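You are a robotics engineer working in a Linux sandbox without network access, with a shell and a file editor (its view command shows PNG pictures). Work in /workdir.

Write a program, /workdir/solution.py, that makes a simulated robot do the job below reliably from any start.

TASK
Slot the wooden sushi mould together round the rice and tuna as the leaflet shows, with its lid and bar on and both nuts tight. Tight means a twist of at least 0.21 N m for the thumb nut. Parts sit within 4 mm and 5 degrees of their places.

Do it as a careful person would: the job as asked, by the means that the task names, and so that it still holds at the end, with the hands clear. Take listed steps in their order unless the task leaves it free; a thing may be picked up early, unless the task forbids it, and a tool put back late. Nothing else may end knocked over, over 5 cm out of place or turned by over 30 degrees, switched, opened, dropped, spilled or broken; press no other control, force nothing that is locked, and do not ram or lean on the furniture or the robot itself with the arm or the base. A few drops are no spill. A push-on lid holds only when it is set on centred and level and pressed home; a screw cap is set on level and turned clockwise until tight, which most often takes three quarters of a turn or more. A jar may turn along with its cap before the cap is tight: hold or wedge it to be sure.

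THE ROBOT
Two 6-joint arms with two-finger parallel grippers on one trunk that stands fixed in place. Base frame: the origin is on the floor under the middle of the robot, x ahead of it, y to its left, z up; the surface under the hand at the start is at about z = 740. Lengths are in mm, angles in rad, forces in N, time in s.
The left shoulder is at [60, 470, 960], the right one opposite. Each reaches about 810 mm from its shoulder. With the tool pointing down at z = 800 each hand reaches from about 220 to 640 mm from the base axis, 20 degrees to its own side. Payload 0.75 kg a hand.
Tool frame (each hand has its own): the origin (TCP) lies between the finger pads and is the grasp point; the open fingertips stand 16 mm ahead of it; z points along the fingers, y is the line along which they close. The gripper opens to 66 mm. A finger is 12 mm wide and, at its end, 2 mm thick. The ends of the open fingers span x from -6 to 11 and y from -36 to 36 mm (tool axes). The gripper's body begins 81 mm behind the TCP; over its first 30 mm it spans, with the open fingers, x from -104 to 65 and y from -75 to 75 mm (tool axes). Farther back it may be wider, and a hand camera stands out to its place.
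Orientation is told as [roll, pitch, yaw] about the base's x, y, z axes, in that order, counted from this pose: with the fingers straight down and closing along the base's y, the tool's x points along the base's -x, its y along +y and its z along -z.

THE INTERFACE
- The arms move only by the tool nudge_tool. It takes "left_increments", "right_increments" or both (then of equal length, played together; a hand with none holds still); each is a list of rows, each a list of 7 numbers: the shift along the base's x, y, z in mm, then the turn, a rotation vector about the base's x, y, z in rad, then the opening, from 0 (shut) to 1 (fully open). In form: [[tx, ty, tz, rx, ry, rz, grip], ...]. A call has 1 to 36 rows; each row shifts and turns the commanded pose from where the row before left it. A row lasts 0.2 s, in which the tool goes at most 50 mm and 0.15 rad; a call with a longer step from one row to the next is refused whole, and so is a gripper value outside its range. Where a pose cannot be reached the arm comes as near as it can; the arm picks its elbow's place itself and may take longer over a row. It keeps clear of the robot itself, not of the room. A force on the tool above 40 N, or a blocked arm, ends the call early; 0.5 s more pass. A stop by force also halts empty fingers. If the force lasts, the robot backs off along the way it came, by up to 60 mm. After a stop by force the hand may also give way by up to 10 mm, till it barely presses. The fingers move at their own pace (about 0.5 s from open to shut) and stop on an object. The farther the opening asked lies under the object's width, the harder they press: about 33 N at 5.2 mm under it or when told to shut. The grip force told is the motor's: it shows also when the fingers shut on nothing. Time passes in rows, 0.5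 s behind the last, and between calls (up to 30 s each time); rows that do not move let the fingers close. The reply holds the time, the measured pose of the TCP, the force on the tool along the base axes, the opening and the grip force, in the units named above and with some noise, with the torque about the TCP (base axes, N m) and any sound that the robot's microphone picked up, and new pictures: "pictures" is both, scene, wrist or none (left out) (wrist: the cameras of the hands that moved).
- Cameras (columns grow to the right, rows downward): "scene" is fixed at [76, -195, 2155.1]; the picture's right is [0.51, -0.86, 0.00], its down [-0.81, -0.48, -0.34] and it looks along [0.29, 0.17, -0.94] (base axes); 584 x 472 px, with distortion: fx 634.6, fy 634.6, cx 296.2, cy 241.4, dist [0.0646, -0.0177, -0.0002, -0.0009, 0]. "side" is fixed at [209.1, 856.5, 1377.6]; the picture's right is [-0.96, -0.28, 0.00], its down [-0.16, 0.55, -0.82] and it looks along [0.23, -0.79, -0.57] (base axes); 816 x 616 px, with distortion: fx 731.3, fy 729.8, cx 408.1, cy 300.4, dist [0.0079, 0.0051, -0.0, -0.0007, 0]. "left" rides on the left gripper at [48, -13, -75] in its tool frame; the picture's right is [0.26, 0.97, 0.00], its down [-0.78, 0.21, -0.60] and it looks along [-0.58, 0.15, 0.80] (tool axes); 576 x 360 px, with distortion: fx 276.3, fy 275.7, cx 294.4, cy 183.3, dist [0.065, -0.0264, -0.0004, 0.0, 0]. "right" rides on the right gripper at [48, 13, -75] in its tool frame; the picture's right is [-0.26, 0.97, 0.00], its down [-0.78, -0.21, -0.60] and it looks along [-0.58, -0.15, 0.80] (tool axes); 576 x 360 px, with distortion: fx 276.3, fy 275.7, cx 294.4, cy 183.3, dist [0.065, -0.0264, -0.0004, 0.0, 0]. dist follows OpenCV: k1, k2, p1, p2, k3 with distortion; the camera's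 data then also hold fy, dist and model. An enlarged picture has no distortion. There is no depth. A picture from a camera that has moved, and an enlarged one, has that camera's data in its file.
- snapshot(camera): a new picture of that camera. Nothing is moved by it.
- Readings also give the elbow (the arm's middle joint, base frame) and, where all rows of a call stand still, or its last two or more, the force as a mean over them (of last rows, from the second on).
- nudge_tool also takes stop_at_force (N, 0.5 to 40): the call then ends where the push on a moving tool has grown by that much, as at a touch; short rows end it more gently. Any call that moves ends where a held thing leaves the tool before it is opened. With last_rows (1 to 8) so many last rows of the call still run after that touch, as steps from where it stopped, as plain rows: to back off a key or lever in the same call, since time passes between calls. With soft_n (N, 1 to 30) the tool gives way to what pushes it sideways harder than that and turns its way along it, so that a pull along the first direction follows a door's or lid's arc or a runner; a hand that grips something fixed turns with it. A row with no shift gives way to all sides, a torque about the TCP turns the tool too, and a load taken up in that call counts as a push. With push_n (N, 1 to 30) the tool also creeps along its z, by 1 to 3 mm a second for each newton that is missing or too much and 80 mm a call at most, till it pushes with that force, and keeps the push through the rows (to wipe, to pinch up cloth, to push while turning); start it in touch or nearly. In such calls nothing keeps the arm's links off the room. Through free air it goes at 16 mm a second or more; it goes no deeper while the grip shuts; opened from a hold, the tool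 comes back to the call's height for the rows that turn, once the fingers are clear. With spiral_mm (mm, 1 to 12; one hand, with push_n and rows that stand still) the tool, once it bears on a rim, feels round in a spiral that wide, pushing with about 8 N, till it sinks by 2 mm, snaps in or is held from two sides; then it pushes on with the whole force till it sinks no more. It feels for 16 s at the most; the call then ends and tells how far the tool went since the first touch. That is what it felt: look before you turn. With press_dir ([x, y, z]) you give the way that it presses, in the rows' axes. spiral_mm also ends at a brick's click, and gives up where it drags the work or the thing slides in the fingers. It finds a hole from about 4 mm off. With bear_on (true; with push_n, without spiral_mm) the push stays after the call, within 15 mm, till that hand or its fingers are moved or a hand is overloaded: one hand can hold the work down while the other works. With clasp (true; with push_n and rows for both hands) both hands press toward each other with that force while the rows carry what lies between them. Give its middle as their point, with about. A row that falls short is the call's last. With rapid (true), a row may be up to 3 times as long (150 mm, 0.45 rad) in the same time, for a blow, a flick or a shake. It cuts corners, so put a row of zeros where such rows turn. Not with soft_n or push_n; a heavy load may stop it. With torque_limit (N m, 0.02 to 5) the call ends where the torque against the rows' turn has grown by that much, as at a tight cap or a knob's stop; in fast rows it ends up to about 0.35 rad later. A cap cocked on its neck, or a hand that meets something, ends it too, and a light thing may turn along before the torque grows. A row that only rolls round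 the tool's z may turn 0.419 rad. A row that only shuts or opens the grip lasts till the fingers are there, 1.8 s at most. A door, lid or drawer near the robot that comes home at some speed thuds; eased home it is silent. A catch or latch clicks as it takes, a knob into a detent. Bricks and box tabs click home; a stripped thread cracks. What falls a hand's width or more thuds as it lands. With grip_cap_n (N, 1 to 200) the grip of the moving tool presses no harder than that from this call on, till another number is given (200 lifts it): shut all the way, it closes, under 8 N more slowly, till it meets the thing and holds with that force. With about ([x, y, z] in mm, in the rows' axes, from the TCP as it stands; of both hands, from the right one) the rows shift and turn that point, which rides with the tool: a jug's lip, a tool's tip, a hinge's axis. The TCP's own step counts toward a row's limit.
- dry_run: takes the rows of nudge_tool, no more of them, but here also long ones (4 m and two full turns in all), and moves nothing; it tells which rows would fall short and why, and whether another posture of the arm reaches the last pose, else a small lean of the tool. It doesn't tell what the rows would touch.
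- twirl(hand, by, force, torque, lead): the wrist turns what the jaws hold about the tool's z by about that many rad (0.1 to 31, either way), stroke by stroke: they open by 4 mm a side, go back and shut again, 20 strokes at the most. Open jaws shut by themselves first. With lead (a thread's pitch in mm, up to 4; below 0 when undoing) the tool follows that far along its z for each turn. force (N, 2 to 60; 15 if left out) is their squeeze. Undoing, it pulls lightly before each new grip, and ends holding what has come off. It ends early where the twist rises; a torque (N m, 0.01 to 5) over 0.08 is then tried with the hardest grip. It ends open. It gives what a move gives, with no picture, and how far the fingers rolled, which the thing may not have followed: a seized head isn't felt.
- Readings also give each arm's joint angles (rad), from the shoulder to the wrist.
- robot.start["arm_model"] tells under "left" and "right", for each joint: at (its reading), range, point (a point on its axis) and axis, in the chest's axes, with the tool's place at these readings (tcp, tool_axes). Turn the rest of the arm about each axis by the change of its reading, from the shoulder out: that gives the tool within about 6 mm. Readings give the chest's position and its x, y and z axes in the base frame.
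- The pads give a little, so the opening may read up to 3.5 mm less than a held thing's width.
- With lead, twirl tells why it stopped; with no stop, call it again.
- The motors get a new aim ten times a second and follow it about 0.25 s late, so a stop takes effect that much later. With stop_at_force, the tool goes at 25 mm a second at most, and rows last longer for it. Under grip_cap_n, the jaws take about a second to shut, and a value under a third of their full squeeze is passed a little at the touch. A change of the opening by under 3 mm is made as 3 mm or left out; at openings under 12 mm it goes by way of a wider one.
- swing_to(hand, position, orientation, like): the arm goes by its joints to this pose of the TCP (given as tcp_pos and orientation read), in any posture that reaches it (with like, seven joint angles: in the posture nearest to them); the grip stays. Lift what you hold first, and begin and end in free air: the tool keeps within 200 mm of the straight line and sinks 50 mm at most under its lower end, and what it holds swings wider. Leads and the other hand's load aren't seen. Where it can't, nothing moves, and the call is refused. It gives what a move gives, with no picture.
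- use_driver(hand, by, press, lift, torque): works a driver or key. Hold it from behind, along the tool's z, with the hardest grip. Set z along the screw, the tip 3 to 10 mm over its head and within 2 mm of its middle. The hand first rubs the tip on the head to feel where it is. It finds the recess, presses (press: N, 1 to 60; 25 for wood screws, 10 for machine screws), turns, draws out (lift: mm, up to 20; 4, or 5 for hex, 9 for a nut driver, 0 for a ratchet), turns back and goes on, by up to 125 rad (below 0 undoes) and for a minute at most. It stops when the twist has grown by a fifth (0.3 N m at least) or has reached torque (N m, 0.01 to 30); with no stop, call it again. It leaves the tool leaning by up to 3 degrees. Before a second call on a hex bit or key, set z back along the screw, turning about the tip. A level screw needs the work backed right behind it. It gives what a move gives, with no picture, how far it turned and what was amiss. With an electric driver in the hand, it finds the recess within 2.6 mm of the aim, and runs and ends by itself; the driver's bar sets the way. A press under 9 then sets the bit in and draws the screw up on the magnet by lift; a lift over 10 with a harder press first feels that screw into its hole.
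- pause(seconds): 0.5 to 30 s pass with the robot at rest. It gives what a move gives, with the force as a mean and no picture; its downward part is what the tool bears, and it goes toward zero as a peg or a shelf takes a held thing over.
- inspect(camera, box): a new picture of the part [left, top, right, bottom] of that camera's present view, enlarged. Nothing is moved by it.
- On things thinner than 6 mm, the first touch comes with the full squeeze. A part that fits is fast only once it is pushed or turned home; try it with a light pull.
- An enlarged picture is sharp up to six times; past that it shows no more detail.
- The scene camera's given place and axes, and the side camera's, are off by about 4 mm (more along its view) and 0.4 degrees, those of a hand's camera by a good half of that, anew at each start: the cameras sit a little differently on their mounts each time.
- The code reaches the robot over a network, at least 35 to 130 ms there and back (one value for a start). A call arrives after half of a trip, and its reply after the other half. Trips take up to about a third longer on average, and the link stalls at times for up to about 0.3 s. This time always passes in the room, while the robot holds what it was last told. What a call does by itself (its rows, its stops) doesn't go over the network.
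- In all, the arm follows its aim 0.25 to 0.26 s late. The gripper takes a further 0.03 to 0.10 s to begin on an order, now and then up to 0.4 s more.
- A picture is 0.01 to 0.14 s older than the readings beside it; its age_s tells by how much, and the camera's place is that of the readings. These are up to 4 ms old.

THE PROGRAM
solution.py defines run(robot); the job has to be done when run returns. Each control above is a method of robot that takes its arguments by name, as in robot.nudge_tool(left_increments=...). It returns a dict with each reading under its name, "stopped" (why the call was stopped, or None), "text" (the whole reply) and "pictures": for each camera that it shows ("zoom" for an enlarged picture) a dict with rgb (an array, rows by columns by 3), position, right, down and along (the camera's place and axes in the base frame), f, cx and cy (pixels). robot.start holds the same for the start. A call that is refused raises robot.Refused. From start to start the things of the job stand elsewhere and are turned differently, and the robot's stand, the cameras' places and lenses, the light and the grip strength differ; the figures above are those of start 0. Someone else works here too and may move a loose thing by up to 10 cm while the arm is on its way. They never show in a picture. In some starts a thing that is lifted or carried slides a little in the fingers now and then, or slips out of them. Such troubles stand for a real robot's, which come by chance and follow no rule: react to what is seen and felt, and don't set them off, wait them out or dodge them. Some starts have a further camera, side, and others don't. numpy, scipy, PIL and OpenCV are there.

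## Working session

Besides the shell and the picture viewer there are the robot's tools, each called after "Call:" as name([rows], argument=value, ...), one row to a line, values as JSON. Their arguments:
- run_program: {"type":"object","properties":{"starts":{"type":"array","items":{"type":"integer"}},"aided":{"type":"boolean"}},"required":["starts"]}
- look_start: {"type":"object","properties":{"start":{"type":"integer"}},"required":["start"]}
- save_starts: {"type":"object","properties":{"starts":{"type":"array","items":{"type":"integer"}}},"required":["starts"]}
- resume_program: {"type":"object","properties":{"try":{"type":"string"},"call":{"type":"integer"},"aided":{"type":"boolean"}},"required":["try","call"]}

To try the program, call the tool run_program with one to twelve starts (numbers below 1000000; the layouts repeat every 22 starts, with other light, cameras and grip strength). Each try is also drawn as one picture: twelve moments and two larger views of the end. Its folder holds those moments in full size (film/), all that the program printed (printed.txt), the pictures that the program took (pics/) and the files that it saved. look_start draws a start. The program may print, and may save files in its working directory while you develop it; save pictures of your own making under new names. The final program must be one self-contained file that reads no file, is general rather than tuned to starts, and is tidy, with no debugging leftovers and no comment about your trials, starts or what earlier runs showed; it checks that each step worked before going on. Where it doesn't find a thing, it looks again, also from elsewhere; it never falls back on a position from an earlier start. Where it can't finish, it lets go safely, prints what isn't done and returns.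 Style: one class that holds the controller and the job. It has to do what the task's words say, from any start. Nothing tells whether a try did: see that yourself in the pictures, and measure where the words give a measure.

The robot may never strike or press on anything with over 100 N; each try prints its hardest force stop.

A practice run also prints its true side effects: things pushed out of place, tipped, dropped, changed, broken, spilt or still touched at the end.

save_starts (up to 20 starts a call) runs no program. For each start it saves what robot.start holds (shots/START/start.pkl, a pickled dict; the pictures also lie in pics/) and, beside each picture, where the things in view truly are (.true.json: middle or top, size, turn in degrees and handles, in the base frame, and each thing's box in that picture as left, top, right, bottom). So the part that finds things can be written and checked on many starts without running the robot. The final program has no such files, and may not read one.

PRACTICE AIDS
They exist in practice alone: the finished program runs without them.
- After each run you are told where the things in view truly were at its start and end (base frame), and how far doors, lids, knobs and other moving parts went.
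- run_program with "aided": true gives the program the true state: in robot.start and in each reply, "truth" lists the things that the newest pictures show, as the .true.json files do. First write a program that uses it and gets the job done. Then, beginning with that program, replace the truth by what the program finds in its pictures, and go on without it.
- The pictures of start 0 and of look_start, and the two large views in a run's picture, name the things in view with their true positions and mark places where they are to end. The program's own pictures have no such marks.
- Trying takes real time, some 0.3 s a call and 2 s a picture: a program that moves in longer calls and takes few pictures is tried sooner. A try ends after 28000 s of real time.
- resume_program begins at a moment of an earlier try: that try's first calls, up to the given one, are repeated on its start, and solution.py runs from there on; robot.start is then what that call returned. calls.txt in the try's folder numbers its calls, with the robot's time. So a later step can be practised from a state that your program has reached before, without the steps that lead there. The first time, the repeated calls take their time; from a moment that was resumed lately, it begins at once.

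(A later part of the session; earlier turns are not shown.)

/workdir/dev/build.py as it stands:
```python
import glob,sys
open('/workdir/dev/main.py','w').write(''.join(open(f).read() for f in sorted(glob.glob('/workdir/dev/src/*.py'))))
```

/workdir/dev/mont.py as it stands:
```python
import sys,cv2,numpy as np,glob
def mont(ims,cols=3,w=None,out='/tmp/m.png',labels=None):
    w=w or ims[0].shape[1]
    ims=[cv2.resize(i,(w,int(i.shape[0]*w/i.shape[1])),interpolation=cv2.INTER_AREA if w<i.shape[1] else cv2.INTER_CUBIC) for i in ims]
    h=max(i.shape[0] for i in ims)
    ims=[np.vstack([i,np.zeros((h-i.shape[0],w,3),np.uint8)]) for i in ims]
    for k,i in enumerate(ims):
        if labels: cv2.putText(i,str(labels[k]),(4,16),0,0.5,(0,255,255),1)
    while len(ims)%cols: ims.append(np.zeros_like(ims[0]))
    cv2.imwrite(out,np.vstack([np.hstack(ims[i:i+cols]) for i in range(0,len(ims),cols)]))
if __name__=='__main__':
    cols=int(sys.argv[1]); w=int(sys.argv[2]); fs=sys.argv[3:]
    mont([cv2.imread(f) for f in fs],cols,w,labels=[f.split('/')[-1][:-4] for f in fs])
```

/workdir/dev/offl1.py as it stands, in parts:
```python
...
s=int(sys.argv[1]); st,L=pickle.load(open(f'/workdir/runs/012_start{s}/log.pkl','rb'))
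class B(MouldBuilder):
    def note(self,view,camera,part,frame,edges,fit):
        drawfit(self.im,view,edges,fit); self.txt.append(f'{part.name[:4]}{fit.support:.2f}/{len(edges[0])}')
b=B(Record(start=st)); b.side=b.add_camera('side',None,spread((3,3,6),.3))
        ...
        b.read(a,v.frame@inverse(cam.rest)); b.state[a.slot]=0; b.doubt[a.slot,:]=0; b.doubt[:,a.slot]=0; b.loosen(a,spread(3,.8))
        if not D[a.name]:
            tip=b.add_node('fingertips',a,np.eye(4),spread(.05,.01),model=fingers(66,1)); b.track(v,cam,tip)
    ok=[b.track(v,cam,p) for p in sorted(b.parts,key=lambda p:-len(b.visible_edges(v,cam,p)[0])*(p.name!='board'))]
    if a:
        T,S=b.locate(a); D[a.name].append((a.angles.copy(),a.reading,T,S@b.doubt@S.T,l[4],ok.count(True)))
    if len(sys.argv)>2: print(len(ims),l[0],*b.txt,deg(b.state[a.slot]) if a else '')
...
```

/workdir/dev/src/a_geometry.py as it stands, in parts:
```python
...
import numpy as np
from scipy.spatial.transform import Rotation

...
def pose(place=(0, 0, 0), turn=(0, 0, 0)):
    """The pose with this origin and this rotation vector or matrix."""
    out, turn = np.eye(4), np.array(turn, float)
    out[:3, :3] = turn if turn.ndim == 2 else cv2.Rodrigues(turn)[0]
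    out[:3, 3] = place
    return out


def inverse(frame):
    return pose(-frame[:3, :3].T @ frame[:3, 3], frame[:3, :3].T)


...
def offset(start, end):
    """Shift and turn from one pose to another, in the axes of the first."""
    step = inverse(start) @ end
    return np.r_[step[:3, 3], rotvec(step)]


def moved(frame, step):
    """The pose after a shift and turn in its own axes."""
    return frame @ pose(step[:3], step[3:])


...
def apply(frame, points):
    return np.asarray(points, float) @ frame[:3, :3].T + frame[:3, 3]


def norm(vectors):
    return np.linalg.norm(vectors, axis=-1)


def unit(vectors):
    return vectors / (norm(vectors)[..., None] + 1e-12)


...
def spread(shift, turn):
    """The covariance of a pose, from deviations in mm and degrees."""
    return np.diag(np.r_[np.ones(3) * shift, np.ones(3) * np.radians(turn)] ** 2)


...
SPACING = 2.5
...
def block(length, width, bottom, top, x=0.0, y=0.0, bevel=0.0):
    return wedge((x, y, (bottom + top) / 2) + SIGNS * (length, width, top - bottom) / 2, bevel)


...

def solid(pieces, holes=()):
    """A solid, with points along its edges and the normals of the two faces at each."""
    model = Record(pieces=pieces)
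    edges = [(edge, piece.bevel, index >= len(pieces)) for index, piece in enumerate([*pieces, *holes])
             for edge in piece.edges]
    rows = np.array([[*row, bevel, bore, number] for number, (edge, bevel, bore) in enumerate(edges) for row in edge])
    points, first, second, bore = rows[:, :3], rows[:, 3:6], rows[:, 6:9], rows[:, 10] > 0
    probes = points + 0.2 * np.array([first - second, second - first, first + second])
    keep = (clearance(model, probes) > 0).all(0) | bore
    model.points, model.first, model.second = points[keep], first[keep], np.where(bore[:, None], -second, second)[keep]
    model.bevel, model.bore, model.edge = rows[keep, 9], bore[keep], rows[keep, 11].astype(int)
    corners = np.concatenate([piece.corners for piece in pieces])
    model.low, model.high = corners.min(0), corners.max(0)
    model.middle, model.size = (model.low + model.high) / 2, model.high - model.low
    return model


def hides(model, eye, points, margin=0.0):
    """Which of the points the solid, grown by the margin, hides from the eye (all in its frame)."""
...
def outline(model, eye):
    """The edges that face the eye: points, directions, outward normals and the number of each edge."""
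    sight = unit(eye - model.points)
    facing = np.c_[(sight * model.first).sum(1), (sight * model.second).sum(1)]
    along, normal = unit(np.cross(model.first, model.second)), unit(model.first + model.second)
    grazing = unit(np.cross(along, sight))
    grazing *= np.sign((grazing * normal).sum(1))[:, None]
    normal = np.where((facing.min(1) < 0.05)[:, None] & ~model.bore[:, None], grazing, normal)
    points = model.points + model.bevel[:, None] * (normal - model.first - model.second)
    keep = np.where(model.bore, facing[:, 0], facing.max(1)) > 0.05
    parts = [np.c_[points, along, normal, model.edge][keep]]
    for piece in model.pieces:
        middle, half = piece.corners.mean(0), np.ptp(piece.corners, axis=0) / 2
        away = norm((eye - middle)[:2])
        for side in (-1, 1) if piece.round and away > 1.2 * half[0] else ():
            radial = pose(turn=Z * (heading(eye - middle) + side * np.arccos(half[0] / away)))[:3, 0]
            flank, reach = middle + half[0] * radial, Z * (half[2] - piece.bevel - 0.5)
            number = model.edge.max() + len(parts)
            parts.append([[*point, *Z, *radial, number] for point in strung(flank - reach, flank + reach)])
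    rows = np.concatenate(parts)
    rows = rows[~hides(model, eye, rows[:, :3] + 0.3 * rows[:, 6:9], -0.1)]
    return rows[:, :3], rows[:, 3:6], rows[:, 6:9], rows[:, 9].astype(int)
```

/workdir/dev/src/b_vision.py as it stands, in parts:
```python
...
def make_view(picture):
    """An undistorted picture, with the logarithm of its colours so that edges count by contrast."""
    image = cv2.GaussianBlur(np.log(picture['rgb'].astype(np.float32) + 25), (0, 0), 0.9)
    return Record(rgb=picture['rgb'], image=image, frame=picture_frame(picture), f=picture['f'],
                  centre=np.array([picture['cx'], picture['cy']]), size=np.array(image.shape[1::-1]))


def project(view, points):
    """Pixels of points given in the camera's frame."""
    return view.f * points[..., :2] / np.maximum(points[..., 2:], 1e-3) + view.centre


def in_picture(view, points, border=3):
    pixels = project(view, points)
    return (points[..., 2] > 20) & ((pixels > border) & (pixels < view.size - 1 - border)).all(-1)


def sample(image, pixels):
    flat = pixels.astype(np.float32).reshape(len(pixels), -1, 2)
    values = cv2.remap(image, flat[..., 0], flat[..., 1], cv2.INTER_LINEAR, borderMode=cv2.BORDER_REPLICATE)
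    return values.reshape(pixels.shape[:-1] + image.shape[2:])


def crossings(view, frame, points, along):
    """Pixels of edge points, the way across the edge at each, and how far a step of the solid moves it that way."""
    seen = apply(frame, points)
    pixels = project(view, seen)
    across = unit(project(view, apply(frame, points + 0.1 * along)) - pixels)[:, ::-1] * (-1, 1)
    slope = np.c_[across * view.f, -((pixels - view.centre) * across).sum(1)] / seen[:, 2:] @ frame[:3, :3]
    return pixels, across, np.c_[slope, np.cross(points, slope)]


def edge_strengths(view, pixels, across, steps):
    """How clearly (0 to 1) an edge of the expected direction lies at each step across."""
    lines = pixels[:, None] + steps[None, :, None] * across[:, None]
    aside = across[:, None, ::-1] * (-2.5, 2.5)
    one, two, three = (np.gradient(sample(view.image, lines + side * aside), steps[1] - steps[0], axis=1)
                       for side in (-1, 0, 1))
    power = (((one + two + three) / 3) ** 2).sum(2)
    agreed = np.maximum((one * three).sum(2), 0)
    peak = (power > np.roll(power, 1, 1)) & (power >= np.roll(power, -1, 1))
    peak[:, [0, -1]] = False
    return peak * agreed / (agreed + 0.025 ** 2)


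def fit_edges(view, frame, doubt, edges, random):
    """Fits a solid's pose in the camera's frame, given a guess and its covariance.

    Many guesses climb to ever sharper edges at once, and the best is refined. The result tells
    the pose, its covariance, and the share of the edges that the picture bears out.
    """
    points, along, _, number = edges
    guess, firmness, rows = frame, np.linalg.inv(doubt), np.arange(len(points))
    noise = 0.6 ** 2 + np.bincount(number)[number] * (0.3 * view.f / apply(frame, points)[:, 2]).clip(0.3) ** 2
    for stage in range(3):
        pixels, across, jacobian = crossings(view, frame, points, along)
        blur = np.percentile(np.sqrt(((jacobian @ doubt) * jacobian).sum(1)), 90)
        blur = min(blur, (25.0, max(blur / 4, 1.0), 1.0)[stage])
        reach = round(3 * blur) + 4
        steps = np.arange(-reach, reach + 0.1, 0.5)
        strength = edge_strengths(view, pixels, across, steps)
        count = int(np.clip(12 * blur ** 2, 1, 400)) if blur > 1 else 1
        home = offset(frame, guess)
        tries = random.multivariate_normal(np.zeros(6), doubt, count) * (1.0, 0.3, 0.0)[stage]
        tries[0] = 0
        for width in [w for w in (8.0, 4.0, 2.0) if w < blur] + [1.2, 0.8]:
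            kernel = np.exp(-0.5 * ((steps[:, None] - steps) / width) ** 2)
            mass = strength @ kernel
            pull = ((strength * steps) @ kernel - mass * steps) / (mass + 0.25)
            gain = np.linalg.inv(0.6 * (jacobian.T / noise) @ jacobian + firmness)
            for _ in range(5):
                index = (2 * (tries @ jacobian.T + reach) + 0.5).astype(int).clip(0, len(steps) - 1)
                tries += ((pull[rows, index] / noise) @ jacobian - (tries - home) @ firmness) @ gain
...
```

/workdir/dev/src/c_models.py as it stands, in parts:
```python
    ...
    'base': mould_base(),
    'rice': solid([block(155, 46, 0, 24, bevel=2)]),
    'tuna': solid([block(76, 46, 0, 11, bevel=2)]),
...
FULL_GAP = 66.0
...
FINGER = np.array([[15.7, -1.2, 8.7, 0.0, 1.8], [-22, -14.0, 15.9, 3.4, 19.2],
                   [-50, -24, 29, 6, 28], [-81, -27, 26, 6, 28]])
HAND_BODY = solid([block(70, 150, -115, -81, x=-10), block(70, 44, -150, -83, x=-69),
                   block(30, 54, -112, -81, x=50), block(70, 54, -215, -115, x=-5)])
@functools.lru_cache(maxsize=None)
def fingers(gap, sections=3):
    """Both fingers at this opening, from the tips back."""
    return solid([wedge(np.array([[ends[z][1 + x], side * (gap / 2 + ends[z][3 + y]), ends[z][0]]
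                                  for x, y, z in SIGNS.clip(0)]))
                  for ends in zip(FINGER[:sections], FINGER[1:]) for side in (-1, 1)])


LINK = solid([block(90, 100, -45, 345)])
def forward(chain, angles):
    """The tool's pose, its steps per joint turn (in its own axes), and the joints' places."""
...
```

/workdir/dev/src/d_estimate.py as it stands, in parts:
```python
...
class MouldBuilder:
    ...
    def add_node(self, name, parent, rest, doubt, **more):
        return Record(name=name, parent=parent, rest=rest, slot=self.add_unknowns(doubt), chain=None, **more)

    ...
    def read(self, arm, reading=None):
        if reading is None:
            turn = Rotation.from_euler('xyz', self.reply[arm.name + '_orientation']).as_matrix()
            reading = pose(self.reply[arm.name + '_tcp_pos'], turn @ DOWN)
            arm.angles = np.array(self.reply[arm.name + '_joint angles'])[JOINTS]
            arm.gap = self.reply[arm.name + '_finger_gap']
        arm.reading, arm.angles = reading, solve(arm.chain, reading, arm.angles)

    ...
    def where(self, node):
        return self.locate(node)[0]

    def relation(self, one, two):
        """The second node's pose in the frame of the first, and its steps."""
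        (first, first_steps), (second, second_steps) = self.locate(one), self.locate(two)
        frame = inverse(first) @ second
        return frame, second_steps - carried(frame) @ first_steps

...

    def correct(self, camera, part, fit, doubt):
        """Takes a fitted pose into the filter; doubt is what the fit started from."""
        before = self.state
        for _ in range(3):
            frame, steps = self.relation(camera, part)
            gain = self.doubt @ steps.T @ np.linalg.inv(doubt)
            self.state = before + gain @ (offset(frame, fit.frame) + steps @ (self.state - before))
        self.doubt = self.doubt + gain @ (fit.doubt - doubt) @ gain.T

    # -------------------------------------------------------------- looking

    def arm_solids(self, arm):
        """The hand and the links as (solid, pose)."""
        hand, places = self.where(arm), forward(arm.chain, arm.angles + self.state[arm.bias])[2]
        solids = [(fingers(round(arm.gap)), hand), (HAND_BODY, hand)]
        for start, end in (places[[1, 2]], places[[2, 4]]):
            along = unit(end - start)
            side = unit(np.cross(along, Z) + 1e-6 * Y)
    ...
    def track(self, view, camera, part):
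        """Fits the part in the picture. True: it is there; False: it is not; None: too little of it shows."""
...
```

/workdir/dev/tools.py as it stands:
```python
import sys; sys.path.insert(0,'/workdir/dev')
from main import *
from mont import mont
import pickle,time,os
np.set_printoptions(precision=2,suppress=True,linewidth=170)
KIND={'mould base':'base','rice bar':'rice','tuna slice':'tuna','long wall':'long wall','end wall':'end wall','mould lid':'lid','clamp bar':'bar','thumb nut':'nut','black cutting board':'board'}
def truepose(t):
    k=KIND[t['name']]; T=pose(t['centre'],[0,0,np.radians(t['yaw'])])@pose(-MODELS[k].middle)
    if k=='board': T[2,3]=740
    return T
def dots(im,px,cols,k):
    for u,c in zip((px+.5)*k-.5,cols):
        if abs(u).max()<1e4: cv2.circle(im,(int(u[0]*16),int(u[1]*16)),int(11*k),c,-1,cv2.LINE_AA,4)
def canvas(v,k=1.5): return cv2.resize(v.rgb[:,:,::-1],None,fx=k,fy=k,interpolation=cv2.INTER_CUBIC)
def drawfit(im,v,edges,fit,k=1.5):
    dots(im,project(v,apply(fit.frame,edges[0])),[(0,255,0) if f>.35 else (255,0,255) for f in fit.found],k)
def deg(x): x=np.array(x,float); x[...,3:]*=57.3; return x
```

```bash
cd /workdir; python - <<'E'
p='dev/src/d_estimate.py'; s=open(p).read()
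old=s[s.index("    def correct("):s.index("    # -------------------------------------------------------------- looking")]
new='''    def correct(self, camera, part, fit, doubt):
        """Takes a fitted pose into the filter; doubt is what the fit started from."""
        steps, before = self.relation(camera, part)[1], self.state
        gain = self.doubt @ steps.T @ np.linalg.inv(doubt)
        for _ in range(3):
            miss = offset(self.relation(camera, part)[0], fit.frame)
            self.state = before + gain @ (miss + steps @ (self.state - before))
        doubt = self.doubt + gain @ (fit.doubt - doubt) @ gain.T
        self.doubt = (doubt + doubt.T) / 2

'''
open(p,'w').write(s.replace(old,new))
E
python dev/build.py; cd dev; python offl1.py 0 v | cut -c1-210 | awk 'NR<24 || NR>38 && NR<46 || NR>62'
```

```text
0 scene base0.68/350 lid0.72/311 rice0.79/255 end 0.71/221 end 0.65/221 bar0.82/213 long0.73/196 long0.72/193 tuna0.79/147 tuna0.76/147 nut0.78/81 nut0.82/81 boar0.84/318 
1 scene base0.67/337 bar0.92/263 long0.81/106 tuna0.80/80 long0.65/56 boar0.95/185 
2 scene end 0.85/221 end 0.82/214 long0.79/191 long0.80/191 base0.86/103 nut0.73/81 nut0.71/74 boar0.87/179 
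3 scene long0.83/239 end 0.83/221 end 0.85/221 nut0.75/81 nut0.72/81 long0.99/62 bar0.72/58 boar0.93/181 
4 scene rice0.49/187 tuna0.77/147 tuna0.78/147 base0.69/95 boar0.96/236 
5 scene lid0.73/311 tuna0.75/147 tuna0.78/139 bar0.85/61 rice0.53/44 boar0.86/162 
6 scene base0.69/250 bar0.81/213 end 0.79/84 boar0.99/153 
7 side base0.73/283 lid0.76/297 rice0.48/255 end 0.73/250 end 0.69/233 bar0.83/207 long0.70/197 long0.68/197 tuna0.84/147 tuna0.88/147 nut0.47/82 nut0.59/83 boar0.87/331 
8 side base0.68/283 long0.73/255 long0.74/232 bar0.85/199 end 0.74/198 end 0.71/161 tuna0.70/79 boar0.68/222 
9 side end 0.73/250 end 0.73/231 long0.73/197 long0.76/197 base0.60/196 bar0.84/159 nut0.61/82 nut0.63/82 boar0.71/204 
10 side long0.73/259 end 0.76/250 end 0.69/232 long0.74/197 base0.68/134 bar0.86/128 nut0.65/82 nut0.67/82 boar0.75/250 
11 side base0.77/289 rice0.35/255 tuna0.66/147 tuna0.72/147 bar0.85/92 boar0.54/176 
12 side lid0.76/275 tuna0.67/147 tuna0.73/147 rice0.34/118 bar0.87/112 base0.94/40 boar0.57/325 
13 side base0.71/235 end 0.77/223 bar0.87/207 end 0.75/184 long0.74/137 nut0.51/42 tuna0.81/40 boar0.79/275 
14 left fing0.52/178 long0.67/325 base0.29/341 long0.39/191 bar0.07/33 rice0.22/161 tuna0.30/63 tuna0.20/115 boar0.40/180 [-1.75 -4.47 -1.97 -0.56  0.34  0.34]
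15 left bar0.63/299 base0.36/248 long0.31/152 tuna0.26/147 long0.37/165 lid0.25/121 boar0.86/150 [-2.61  3.43 -1.71 -0.34 -0.71 -0.46]
16 left base0.35/322 bar0.68/305 long0.45/160 end 0.46/108 long0.52/109 lid0.75/177 rice0.33/112 tuna0.85/123 tuna0.81/128 end 0.37/43 boar0.57/315 [-5.37 16.81 11.11 -0.68  0.51 -0.21]
17 left base0.29/303 bar0.65/283 lid0.64/231 end 0.45/214 long0.39/184 tuna0.27/81 end 0.64/75 long0.16/79 nut0.46/34 boar0.30/258 [-0.41  5.53  3.28  1.51  0.94  1.06]
18 left base0.63/172 bar0.36/158 tuna0.31/147 lid0.38/135 tuna0.18/127 rice0.07/44 boar0.41/222 [-4.41 -4.01  6.04 -1.38  0.64  0.72]
19 left base0.62/257 bar0.50/197 long0.37/202 long0.37/157 end 0.37/187 tuna0.52/106 end 0.31/132 boar0.35/175 [ -4.61 -10.2    5.39   1.31  -0.35  -1.36]
20 left bar0.76/330 base0.47/289 end 0.69/229 end 0.70/210 lid0.27/159 long0.59/115 tuna0.47/127 tuna0.41/112 nut0.58/67 nut0.54/27 boar0.67/291 [-4.19 -6.19  1.69 -0.92 -0.64 -0.05]
21 left base0.72/312 lid0.45/309 rice0.23/187 tuna0.28/147 tuna0.34/147 bar0.35/42 boar0.21/304 [ 3.93 -5.19  2.18 -0.69 -1.1  -0.01]
22 left long0.72/305 end 0.68/266 base0.78/184 end 0.71/207 long0.75/204 bar0.81/186 nut0.77/58 nut0.59/20 boar0.90/236 [-2.58 -6.38 16.61 -0.12 -1.09 -0.58]
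38 left lid0.70/308 base0.75/177 rice0.71/161 tuna0.81/147 tuna0.85/127 bar0.86/108 boar0.88/248 [-0.54 -3.3   3.72 -0.05 -0.58 -0.16]
39 left base0.76/263 long0.73/227 bar0.71/178 long0.74/131 nut0.63/82 nut0.57/68 tuna0.79/67 boar0.94/255 [ 1.07  1.36  5.93  0.14  0.06 -0.16]
40 right fing0.47/178 lid0.75/306 bar0.80/304 tuna0.82/124 end 0.79/133 base0.70/160 long0.82/119 tuna0.80/104 end 0.85/108 long0.80/56 nut0.90/65 boar0.84/333 [ 1.42 -0.71 -0.37 -0.4  -0.53  0.18]
41 right long0.87/239 long0.74/194 base0.76/216 end 0.78/105 nut0.63/28 boar0.86/209 [-0.43  3.58  0.63  0.7  -0.2   0.17]
42 right base0.67/327 bar0.78/302 end 0.75/231 end 0.71/229 rice0.52/220 long0.75/220 long0.79/187 nut0.68/82 nut0.66/36 boar0.84/276 [-1.67 -0.09 -1.35  0.24  0.32  0.35]
43 right long0.75/202 base0.80/121 end 0.66/117 nut0.61/81 nut0.64/81 end 0.77/22 boar0.84/256 [-3.63  1.72 -0.79  0.1   0.37  0.18]
44 right long0.78/263 base0.73/347 end 0.65/229 end 0.73/226 long0.76/219 bar0.79/197 nut0.61/23 boar0.83/327 [ 0.25 -1.49 -1.07 -0.   -0.04 -0.01]
62 right long0.72/303 long0.76/296 end 0.71/167 end 0.75/176 boar0.90/281 [-1.22  1.7   1.99  0.24 -0.06  0.23]
63 right long0.76/278 base0.73/227 long0.76/194 bar0.85/129 end 0.79/103 nut0.64/82 nut0.68/80 end 0.82/66 boar0.94/191 [-2.99 -0.99  0.6   0.07  0.2   0.07]
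64 right long0.73/337 long0.76/315 base0.84/177 end 0.71/181 end 0.75/154 nut0.66/81 nut0.68/81 boar0.88/207 [-1.54 -0.89  0.58  0.12 -0.06  0.12]
65 right end 0.75/239 end 0.71/235 long0.76/194 long0.76/194 base0.67/180 bar0.83/107 boar0.88/322 [-0.6  -0.86 -1.1   0.15  0.07  0.04]
12.326972723007202 s
left bias [ 0.92 -0.35 -0.29 -2.81  1.37 -2.73] mount [ 0.22 -0.    0.45 -0.04  0.03 -0.05]
right bias [-1.01  0.9  -1.3   0.86  2.88  0.27] mount [-1.5   1.08  5.09 -0.13 -0.47 -0.27]
scene [ 1.36 -3.31 -1.63  0.06  0.26  0.21]
```

```bash
cd /workdir; python dev/mont.py 2 864 /tmp/o/001.jpg /tmp/o/004.jpg /tmp/o/014.jpg /tmp/o/040.jpg /tmp/o/042.jpg /tmp/o/044.jpg
```

```text
(no output)
```

View /tmp/m.png

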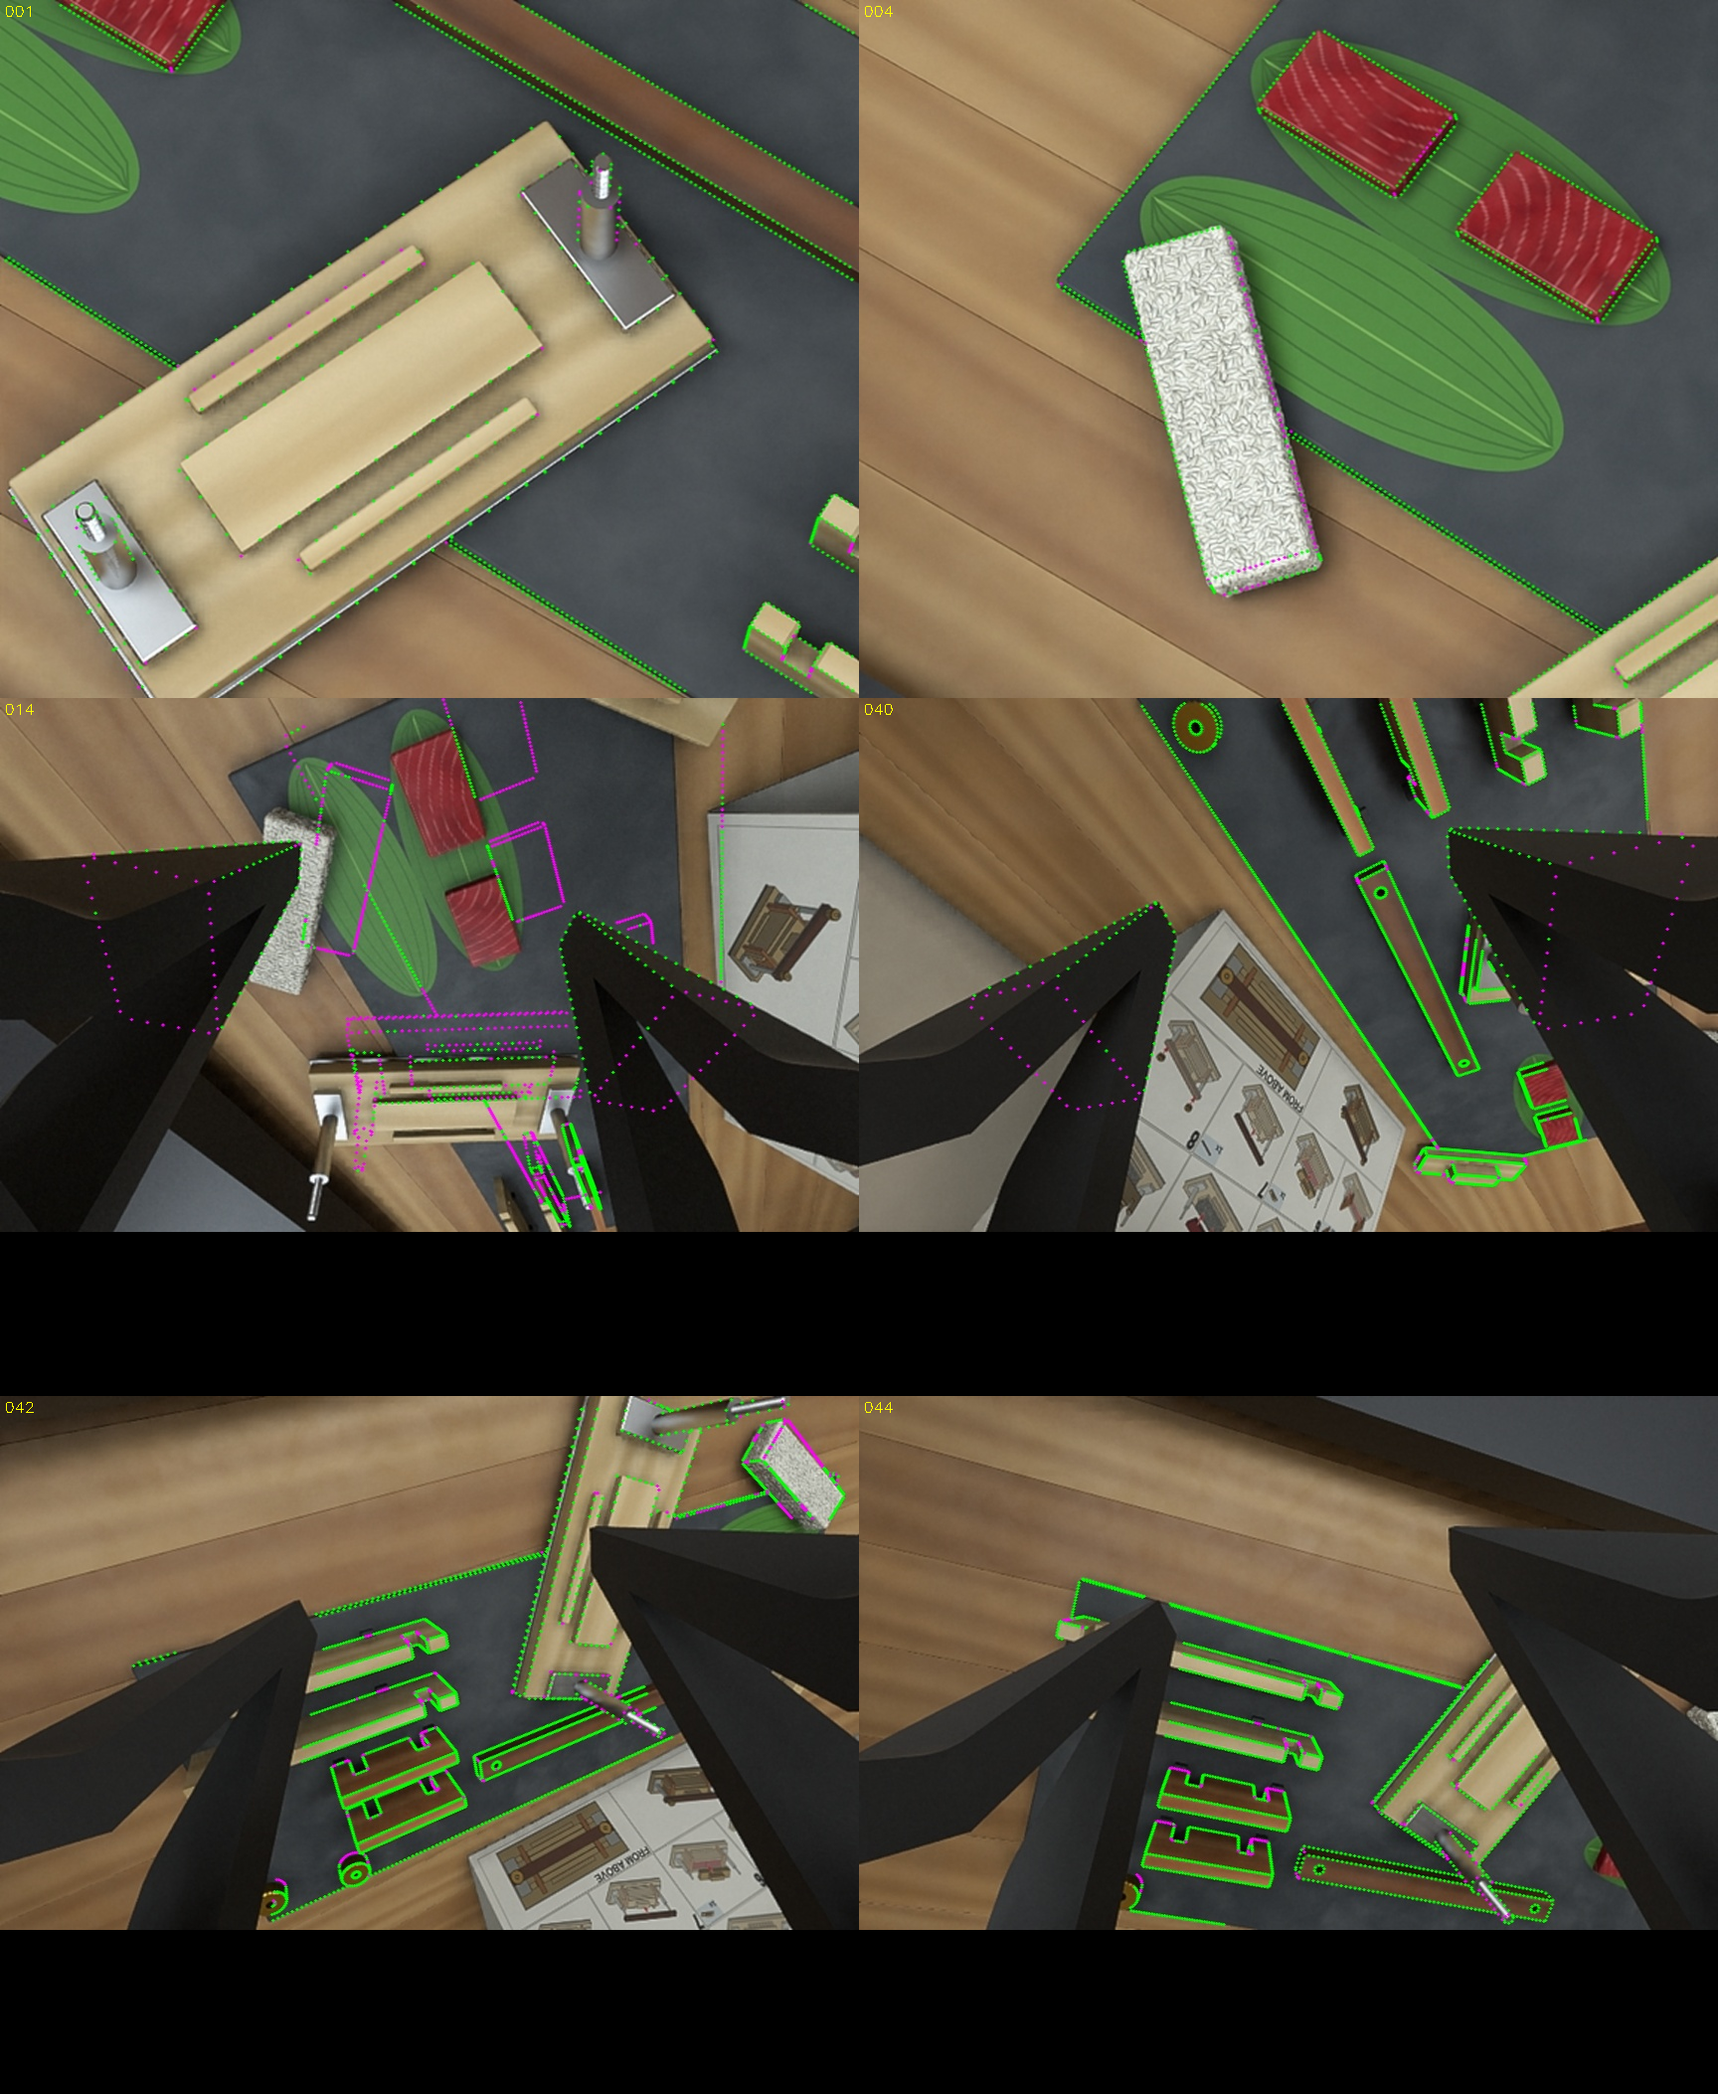

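```bash
cd /workdir; python - <<'E'
p='dev/src/b_vision.py'; s=open(p).read()
s=s[:s.index("def edge_strengths")]+'''def edge_strengths(view, pixels, across, steps):
    """How clearly (0 to 1) an edge of the expected direction lies at each step across."""
    lines = pixels[:, None] + steps[None, :, None] * across[:, None]
    aside = across[:, None, ::-1] * (-2.5, 2.5)
    one, two, three = (np.gradient(sample(view.image, lines + side * aside), 0.5, axis=1) for side in (-1, 0, 1))
    power = ((one + two + three) ** 2).sum(2)
    peak = (power > np.roll(power, 1, 1)) & (power >= np.roll(power, -1, 1))
    peak[:, [0, -1]] = False
    agreed = np.maximum((one * three).sum(2), 0)
    rival = cv2.dilate(agreed, np.ones((1, 21)))
    return peak * agreed / (agreed + 0.025 ** 2 + 0.1 * rival)


def fit_edges(view, frames, edges, doubt, random):
    """Fits the poses of solids in the camera's frame, given guesses and their joint covariance.

    Many guesses climb to ever sharper edges at once, and the best is refined. The result tells the
    poses, their covariance, and for each solid the share of its edges that the picture bears out.
    """
    guesses, firmness = frames, np.linalg.inv(doubt)
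    owner = np.concatenate([np.full(len(each), index) for index, each in enumerate(edges)])
    fellows = np.concatenate([np.bincount(number)[number] for number in (each[:, 6].astype(int) for each in edges)])
    depth = np.concatenate([apply(frame, each[:, :3])[:, 2] for frame, each in zip(frames, edges)])
    noise, share = 0.6 ** 2 + fellows * (0.3 * view.f / depth).clip(0.3) ** 2, 1 / np.sqrt(fellows)
    rows, blur = np.arange(len(owner)), 100.0
    for scatter in (1.0, 0.3, 0.0):
        pixels, across, jacobians = zip(*(crossings(view, frame, each) for frame, each in zip(frames, edges)))
        pixels, across, jacobian = np.concatenate(pixels), np.concatenate(across), block_diag(*jacobians)
        blur = min(blur / 4, np.percentile(np.sqrt(((jacobian @ doubt) * jacobian).sum(1)), 90))
        reach = round(3 * blur) + 4
        steps = np.arange(-reach, reach + 0.1, 0.5)
        strength = edge_strengths(view, pixels, across, steps)
        home = np.concatenate([offset(frame, guess) for frame, guess in zip(frames, guesses)])
        count = int(min(15 * blur ** 2, 400)) if scatter and blur > 0.8 else 1
        tries = scatter * random.standard_normal((count, len(home))) @ np.linalg.cholesky(doubt).T
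        tries[0] = 0
        gain = np.linalg.inv(0.6 * (jacobian.T / noise) @ jacobian + firmness)
        for width in [each for each in (8.0, 4.0, 2.0) if each < blur] + [1.2, 0.8]:
            kernel = np.exp(-0.5 * ((steps[:, None] - steps) / width) ** 2)
            mass = strength @ kernel
            pull = ((strength * steps) @ kernel - mass * steps) / (mass + 0.25) / noise[:, None]
            for _ in range(5):
                index = (2 * (tries @ jacobian.T + reach) + 0.5).astype(int).clip(0, len(steps) - 1)
                tries += (pull[rows, index] @ jacobian - (tries - home) @ firmness) @ gain
        found = mass[rows, index].clip(max=1)
        best = np.argmax(found @ share - 0.25 * (((tries - home) @ firmness) * (tries - home)).sum(1))
        frames = [moved(frame, step) for frame, step in zip(frames, tries[best].reshape(-1, 6))]
    found = found[best]
    return Record(frames=frames, support=np.bincount(owner, found * share) / np.bincount(owner, share),
                  doubt=np.linalg.inv((jacobian.T * (found / (found + 0.25) / noise)) @ jacobian + firmness),
                  found=found, pixels=pixels)
'''
s=s.replace('''def crossings(view, frame, points, along):''','''def crossings(view, frame, edges):''').replace('''    seen = apply(frame, points)
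    pixels = project(view, seen)''','''    points, along = edges[:, :3], edges[:, 3:6]
    seen = apply(frame, points)
    pixels = project(view, seen)''')
s=s.replace('''    """An undistorted picture, with the logarithm of its colours so that edges count by contrast."""
    image = cv2.GaussianBlur(np.log(picture['rgb'].astype(np.float32) + 25), (0, 0), 0.9)
''','''    """An undistorted picture as log brightness and two colour differences, so that edges count by contrast."""
    mixing = np.array([[0.58, 0.58, 0.58], [1.2, -1.2, 0], [0.7, 0.7, -1.4]], np.float32)
    image = cv2.GaussianBlur(np.log(picture['rgb'].astype(np.float32) + 25) @ mixing.T, (0, 0), 0.9)
''')
open(p,'w').write(s)
p='dev/src/a_geometry.py'; s=open(p).read()
s=s.replace("from scipy.spatial","from scipy.linalg import block_diag\nfrom scipy.spatial")
s=s.replace('''def solid(pieces, holes=()):
    """A solid, with points along its edges and the normals of the two faces at each."""
    model = Record(pieces=pieces)''','''def solid(pieces, holes=(), creased=True):
    """A solid, with points along its edges and the normals of the two faces at each.

    Of a solid that is not creased only the silhouette shows in pictures.
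    """
    model = Record(pieces=pieces, creased=creased)''')
s=s.replace('''"""The edges that face the eye: points, directions, outward normals and the number of each edge."""''','''"""The edges that face the eye, as rows of a point, the edge's direction and its number."""''')
s=s.replace('''    normal = np.where((facing.min(1) < 0.05)[:, None] & ~model.bore[:, None], grazing, normal)
''','''    rim = (facing.min(1) < 0.05) & ~model.bore
    normal = np.where(rim[:, None], grazing, normal)
''')
s=s.replace('''    keep = np.where(model.bore, facing[:, 0], facing.max(1)) > 0.05
    parts = [np.c_[points, along, normal, model.edge][keep]]''','''    keep = (np.where(model.bore, facing[:, 0], facing.max(1)) > 0.05) & (rim | model.creased)
    parts = [np.c_[points, along, model.edge, normal][keep]]''')
s=s.replace("[[*point, *Z, *radial, number] for","[[*point, *Z, number, *radial] for")
s=s.replace('''    rows = rows[~hides(model, eye, rows[:, :3] + 0.3 * rows[:, 6:9], -0.1)]
    return rows[:, :3], rows[:, 3:6], rows[:, 6:9], rows[:, 9].astype(int)''','''    return rows[~hides(model, eye, rows[:, :3] + 0.3 * rows[:, 7:], -0.1), :7]''')
open(p,'w').write(s)
p='dev/src/c_models.py'; s=open(p).read()
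s=s.replace("solid([block(155, 46, 0, 24, bevel=2)])","solid([block(155, 46, 0, 24, bevel=2)], creased=False)")
s=s.replace('''def fingers(gap, sections=3):
    """Both fingers at this opening, from the tips back."""''','''def fingers(gap):
    """Both fingers at this opening."""''').replace("zip(FINGER[:sections], FINGER[1:]) for side in (-1, 1)])","zip(FINGER, FINGER[1:]) for side in (-1, 1)], creased=False)")
open(p,'w').write(s)
p='dev/src/d_estimate.py'; s=open(p).read()
s=s[:s.index("    def correct(")]+'''    def relations(self, camera, parts):
        frames, steps = zip(*(self.relation(camera, part) for part in parts))
        return frames, np.concatenate(steps)

    def correct(self, camera, parts, fit, doubt):
        """Takes fitted poses into the filter; doubt is what the fit started from."""
        steps, before = self.relations(camera, parts)[1], self.state
        gain = self.doubt @ steps.T @ np.linalg.inv(doubt)
        for _ in range(3):
            miss = np.concatenate([offset(*pair) for pair in zip(self.relations(camera, parts)[0], fit.frames)])
            self.state = before + gain @ (miss + steps @ (self.state - before))
        doubt = self.doubt + gain @ (fit.doubt - doubt) @ gain.T
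        self.doubt = (doubt + doubt.T) / 2

    # -------------------------------------------------------------- looking

    def arm_solids(self, arm):
        """The fingers, the hand's body and the links as (solid, pose)."""
        hand, places = self.where(arm), forward(arm.chain, arm.angles + self.state[arm.bias])[2]
        solids = [(fingers(round(arm.gap)), hand), (HAND_BODY, hand)]
        for start, end in (places[[1, 2]], places[[2, 4]]):
            along = unit(end - start)
            side = unit(np.cross(along, Z) + 1e-6 * Y)
            solids.append((LINK, pose(start, np.c_[np.cross(side, along), side, along])))
        return solids

    def blockers(self, camera):
        """What may hide an edge from this camera: (owner, solid, inverse pose, margin)."""
        found = [(part, part.model, self.where(part), -0.2) for part in self.parts if part.name != 'board']
        for arm in self.arms:
            solids = self.arm_solids(arm)
            found += [(arm, *solids[0], 1.2)] if arm is camera.parent else [(arm, *each, 4.0) for each in solids]
        return [(owner, model, inverse(frame), margin) for owner, model, frame, margin in found]

    def visible_edges(self, view, camera, part, blockers):
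        """The part's edges that this picture should show, some pixels apart."""
        frame, eye = self.relation(camera, part)[0], self.where(camera)[:3, 3]
        edges = outline(part.model, inverse(frame)[:3, 3])
        edges = edges[in_picture(view, apply(frame, edges[:, :3]))]
        ends = [project(view, apply(frame, edges[:, :3] + reach * edges[:, 3:6])) for reach in (0, SPACING)]
        edges = edges[np.diff(np.cumsum(norm(ends[1] - ends[0])) // 5, prepend=0) > 0]
        for owner, model, back, margin in blockers:
            points = apply(self.where(part), edges[:, :3])
            if owner is not part:
                edges = edges[~hides(model, apply(back, eye), apply(back, points + 2 * unit(eye - points)), margin)]
        return edges

    def match(self, view, camera, parts, edges):
        """Fits these parts together; takes in those that the picture bears out, and returns them."""
        while parts:
            frames, steps = self.relations(camera, parts)
            doubt = steps @ self.doubt @ steps.T + block_diag(*[spread(0.1, 0.05)] * len(parts))
            fit = fit_edges(view, frames, edges, doubt, self.random)
            self.note(view, camera, parts, frames, edges, fit)
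            good = fit.support > 0.45
            if good.all():
                self.correct(camera, parts, fit, doubt)
                break
            parts, edges = (list(itertools.compress(each, good)) for each in (parts, edges))
        return parts

    def examine(self, view, camera, parts):
        """Fits all of these parts that show well enough; returns those found, and those missed."""
        blockers = self.blockers(camera)
        edges = [self.visible_edges(view, camera, part, blockers) for part in parts]
        shown = [len(each) >= 15 for each in edges]
        parts, edges = (list(itertools.compress(each, shown)) for each in (parts, edges))
        found = self.match(view, camera, parts, edges)
        return found, [part for part in parts if not any(part is each for each in found)]

    def find_fingertips(self, arm, view):
        """Learns how the camera sits on the open hand."""
        tips = self.add_node('fingertips', arm, np.eye(4), spread(0.05, 0.01), model=fingers(FULL_GAP))
        edges = self.visible_edges(view, arm.camera, tips, [])
        return self.match(view, arm.camera, [tips], [edges[edges[:, 2] > -15]])

    def note(self, *a):
        pass
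'''
open(p,'w').write(s)
p='dev/tools.py'; s=open(p).read()
s=s.replace('''def drawfit(im,v,edges,fit,k=1.5):
    dots(im,project(v,apply(fit.frame,edges[0])),''','''def drawfit(im,v,edges,fit,k=1.5):
    dots(im,np.concatenate([project(v,apply(f,e[:,:3])) for f,e in zip(fit.frames,edges)]),''')
open(p,'w').write(s)
p='dev/offl1.py'; s=open(p).read()
s=s.replace('''    def note(self,view,camera,part,frame,edges,fit):
        drawfit(self.im,view,edges,fit); self.txt.append(f'{part.name[:4]}{fit.support:.2f}/{len(edges[0])}')''','''    def note(self,view,camera,parts,frames,edges,fit):
        drawfit(self.im,view,edges,fit); self.txt+=[f'{p.name[:3]}{s*100:.0f}/{len(e)}' for p,s,e in zip(parts,fit.support,edges)]+['|']''')
s=s.replace('''        if not D[a.name]:
            tip=b.add_node('fingertips',a,np.eye(4),spread(.05,.01),model=fingers(66,1)); b.track(v,cam,tip)
''','''        if not D[a.name]: b.find_fingertips(a,v)
''').replace('''    ok=[b.track(v,cam,p) for p in sorted(b.parts,key=lambda p:-len(b.visible_edges(v,cam,p)[0])*(p.name!='board'))]''','''    ok,miss=b.examine(v,cam,b.parts)''').replace("ok.count(True)","len(ok)")
open(p,'w').write(s)
E
python dev/build.py; cd dev; python offl1.py 0 v | cut -c1-210 | awk 'NR<24 || NR>38 && NR<46 || NR>62'; for s in 7 11 5; do python offl1.py $s; done
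```

```text
0 scene bas63/278 ric82/32 tun69/28 tun66/28 lon69/74 lon67/74 end70/37 end69/37 lid69/60 bar82/87 nut58/16 nut65/16 boa78/204 | 
1 scene bas63/939 tun75/56 lon77/60 lon71/26 bar84/195 boa73/138 | 
2 scene bas82/71 lon79/253 lon78/252 end78/128 end70/123 nut64/55 nut61/52 boa71/281 | 
3 scene lon90/52 lon82/180 end77/131 end80/132 bar71/37 nut66/57 nut65/58 boa80/138 | 
4 scene bas62/75 ric75/120 tun70/104 tun69/106 boa77/179 | 
5 scene ric81/34 tun71/108 tun74/106 lid66/230 bar81/45 boa82/123 | 
6 scene bas62/348 end80/46 bar79/322 boa93/116 | 
7 side bas63/437 ric54/70 tun78/58 tun77/50 lon64/76 lon58/76 end65/52 end64/50 lid75/100 bar77/99 nut50/17 nut59/16 boa77/269 | 
8 side bas60/1230 tun66/72 lon69/141 lon69/131 end66/121 end68/97 bar78/268 boa60/237 | 
9 side bas56/379 lon65/264 lon66/263 end67/183 end65/165 bar76/118 nut57/60 nut60/58 boa63/255 | 
10 side bas63/129 lon69/183 lon61/277 end70/192 end65/177 bar81/98 nut55/64 nut64/61 boa72/181 | 
11 side bas65/412 ric35/155 tun66/131 tun66/113 bar79/61 boa51/295 | bas65/412 tun66/131 tun66/113 bar79/61 boa50/295 | 
12 side bas79/27 ric34/67 tun68/132 tun67/114 lid66/217 bar80/73 boa51/295 | bas78/27 tun68/132 tun67/114 lid65/217 bar79/73 boa51/295 | 
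13 side bas63/630 tun78/38 lon70/95 end68/141 end73/117 bar80/297 nut47/28 boa73/192 | 
14 left fin88/64 | bas60/359 ric54/37 tun73/56 tun83/41 lon58/42 lon55/47 end63/15 end7/29 lid57/27 bar5/49 boa72/99 | bas60/359 ric49/37 tun76/56 tun86/41 lon63/42 lon54/47 end62/15 lid63/27 boa71/99 | [-0.19 
15 left bas65/244 tun62/72 lon70/61 lon65/70 lid73/25 bar77/120 boa61/52 | [-0.33  0.25  0.63 -0.05 -0.14  0.12]
16 left bas58/321 ric65/60 tun81/72 tun68/53 lon70/24 lon57/29 end67/22 lid72/85 bar71/92 boa83/76 | [-1.06 -0.53  0.07  0.03  0.17 -0.1 ]
17 left bas60/534 tun61/19 lon69/52 lon70/100 end74/101 end74/31 lid63/51 bar82/92 boa74/97 | [-1.23 -0.91 -0.33 -0.04 -0.15  0.04]
18 left bas68/113 tun66/67 tun80/59 lid71/46 bar69/59 boa80/73 | [-0.55 -0.64  0.44 -0.16 -0.03  0.01]
19 left bas65/385 tun59/42 lon72/74 lon68/178 end65/55 end56/41 bar77/67 boa79/53 | [-1.74 -0.63 -0.16 -0.04 -0.01 -0.02]
20 left bas55/427 tun52/53 tun70/57 lon52/28 end64/55 end56/47 lid66/51 bar75/85 boa66/101 | [ 0.61 -0.14  0.47  0.05  0.01  0.04]
21 left bas65/143 ric65/57 tun67/40 tun69/45 lid66/71 bar72/16 boa73/109 | [ 0.2   0.35  0.59  0.07 -0.17  0.01]
22 left bas69/215 lon69/162 lon67/114 end61/83 end67/60 bar72/61 boa79/188 | [-1.04 -1.78  0.2  -0.27 -0.12 -0.13]
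38 left bas69/145 ric78/61 tun62/45 tun77/45 lid63/78 bar75/58 boa78/104 | [ 1.37 -0.25  1.4  -0.2  -0.27 -0.07]
39 left bas64/437 tun66/48 lon68/50 lon67/34 bar70/156 nut60/20 nut43/16 boa84/63 | bas66/437 tun69/48 lon71/50 lon66/34 bar67/156 nut58/20 boa81/63 | [ 0.26 -0.12  0.37  0.13 -0.22 -0.06]
40 right fin77/64 | bas52/33 tun73/16 tun70/20 lon77/41 end66/46 end79/42 lid64/60 bar75/83 boa78/94 | [ 0.48 -0.11 -0.01 -0.17 -0.08  0.04]
41 right bas68/88 lon75/101 lon65/148 end80/35 boa82/91 | [ 1.15  3.19  0.49  0.6  -0.37 -0.01]
42 right bas61/327 ric55/36 lon74/64 lon67/75 end71/70 end67/69 bar73/79 nut61/23 boa76/159 | [-0.79 -0.06 -1.1   0.38  0.23  0.11]
43 right bas68/44 lon68/158 end56/32 nut55/23 nut59/24 boa77/92 | [-3.09  3.07 -1.4   0.46  0.29  0.07]
44 right bas62/239 lon71/87 lon70/74 end72/71 end65/73 bar72/114 boa71/114 | [-0.4  -0.87 -1.16  0.21  0.09 -0.01]
62 right lon80/107 lon74/105 end65/62 end70/64 boa79/101 | [-0.98  1.41  2.18  0.2  -0.08  0.18]
63 right bas63/89 lon69/131 lon72/91 end77/33 end71/18 bar83/50 nut62/20 nut52/20 boa82/132 | [-2.78 -0.5   1.02  0.14  0.08  0.02]
64 right bas71/153 lon67/114 lon70/108 end72/56 end62/53 nut59/23 nut57/22 boa78/140 | [-0.97 -0.77  0.9   0.14 -0.14  0.06]
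65 right bas60/78 lon70/133 lon72/134 end68/77 end66/80 bar65/37 boa73/116 | [-0.32 -1.38 -0.63  0.15  0.02 -0.06]
10.245237827301025 s
left bias [ 1.1   0.42 -0.58 -3.25  0.61 -2.08] mount [ 0.38 -0.15  0.45 -0.07 -0.04  0.02]
right bias [-1.03  0.92 -1.22  0.89  2.75  0.26] mount [-1.61  0.98  5.14 -0.16 -0.44 -0.29]
scene [ 0.55 -3.61 -0.45  0.04  0.29  0.19]
11.073476552963257 s
left bias [ 0.22 -1.25  1.89  1.31 -3.68 -1.24] mount [-0.29  0.74 -3.32 -0.14  0.12 -0.01]
right bias [-0.9  -1.31  0.86  4.41 -2.13  1.94] mount [-0.47  0.91  1.4  -0.18  0.05 -0.03]
scene [ 5.73  0.41 -7.65  0.2  -0.28  0.3 ]
9.527427434921265 s
left bias [-0.52 -0.59  0.67  1.55 -0.87  3.03] mount [-0.71 -1.71  3.86  0.03  0.05  0.09]
right bias [ 0.93  0.61 -0.68 -2.51  0.81  0.16] mount [ 2.    0.59  1.47 -0.23 -0.08 -0.16]
scene [ 0.49  0.2  -2.32  0.04  0.59 -0.04]
10.125147104263306 s
left bias [ 0.55  0.5  -0.73 -2.34  0.88 -1.24] mount [ 2.11  1.29 -2.06 -0.13 -0.05 -0.1 ]
right bias [ 2.13 -1.06  0.92 -3.38 -2.88  1.62] mount [-0.68  2.61 -1.39 -0.11  0.07  0.06]
scene [-1.86 -5.73 -6.1  -0.85  0.04 -0.26]
```

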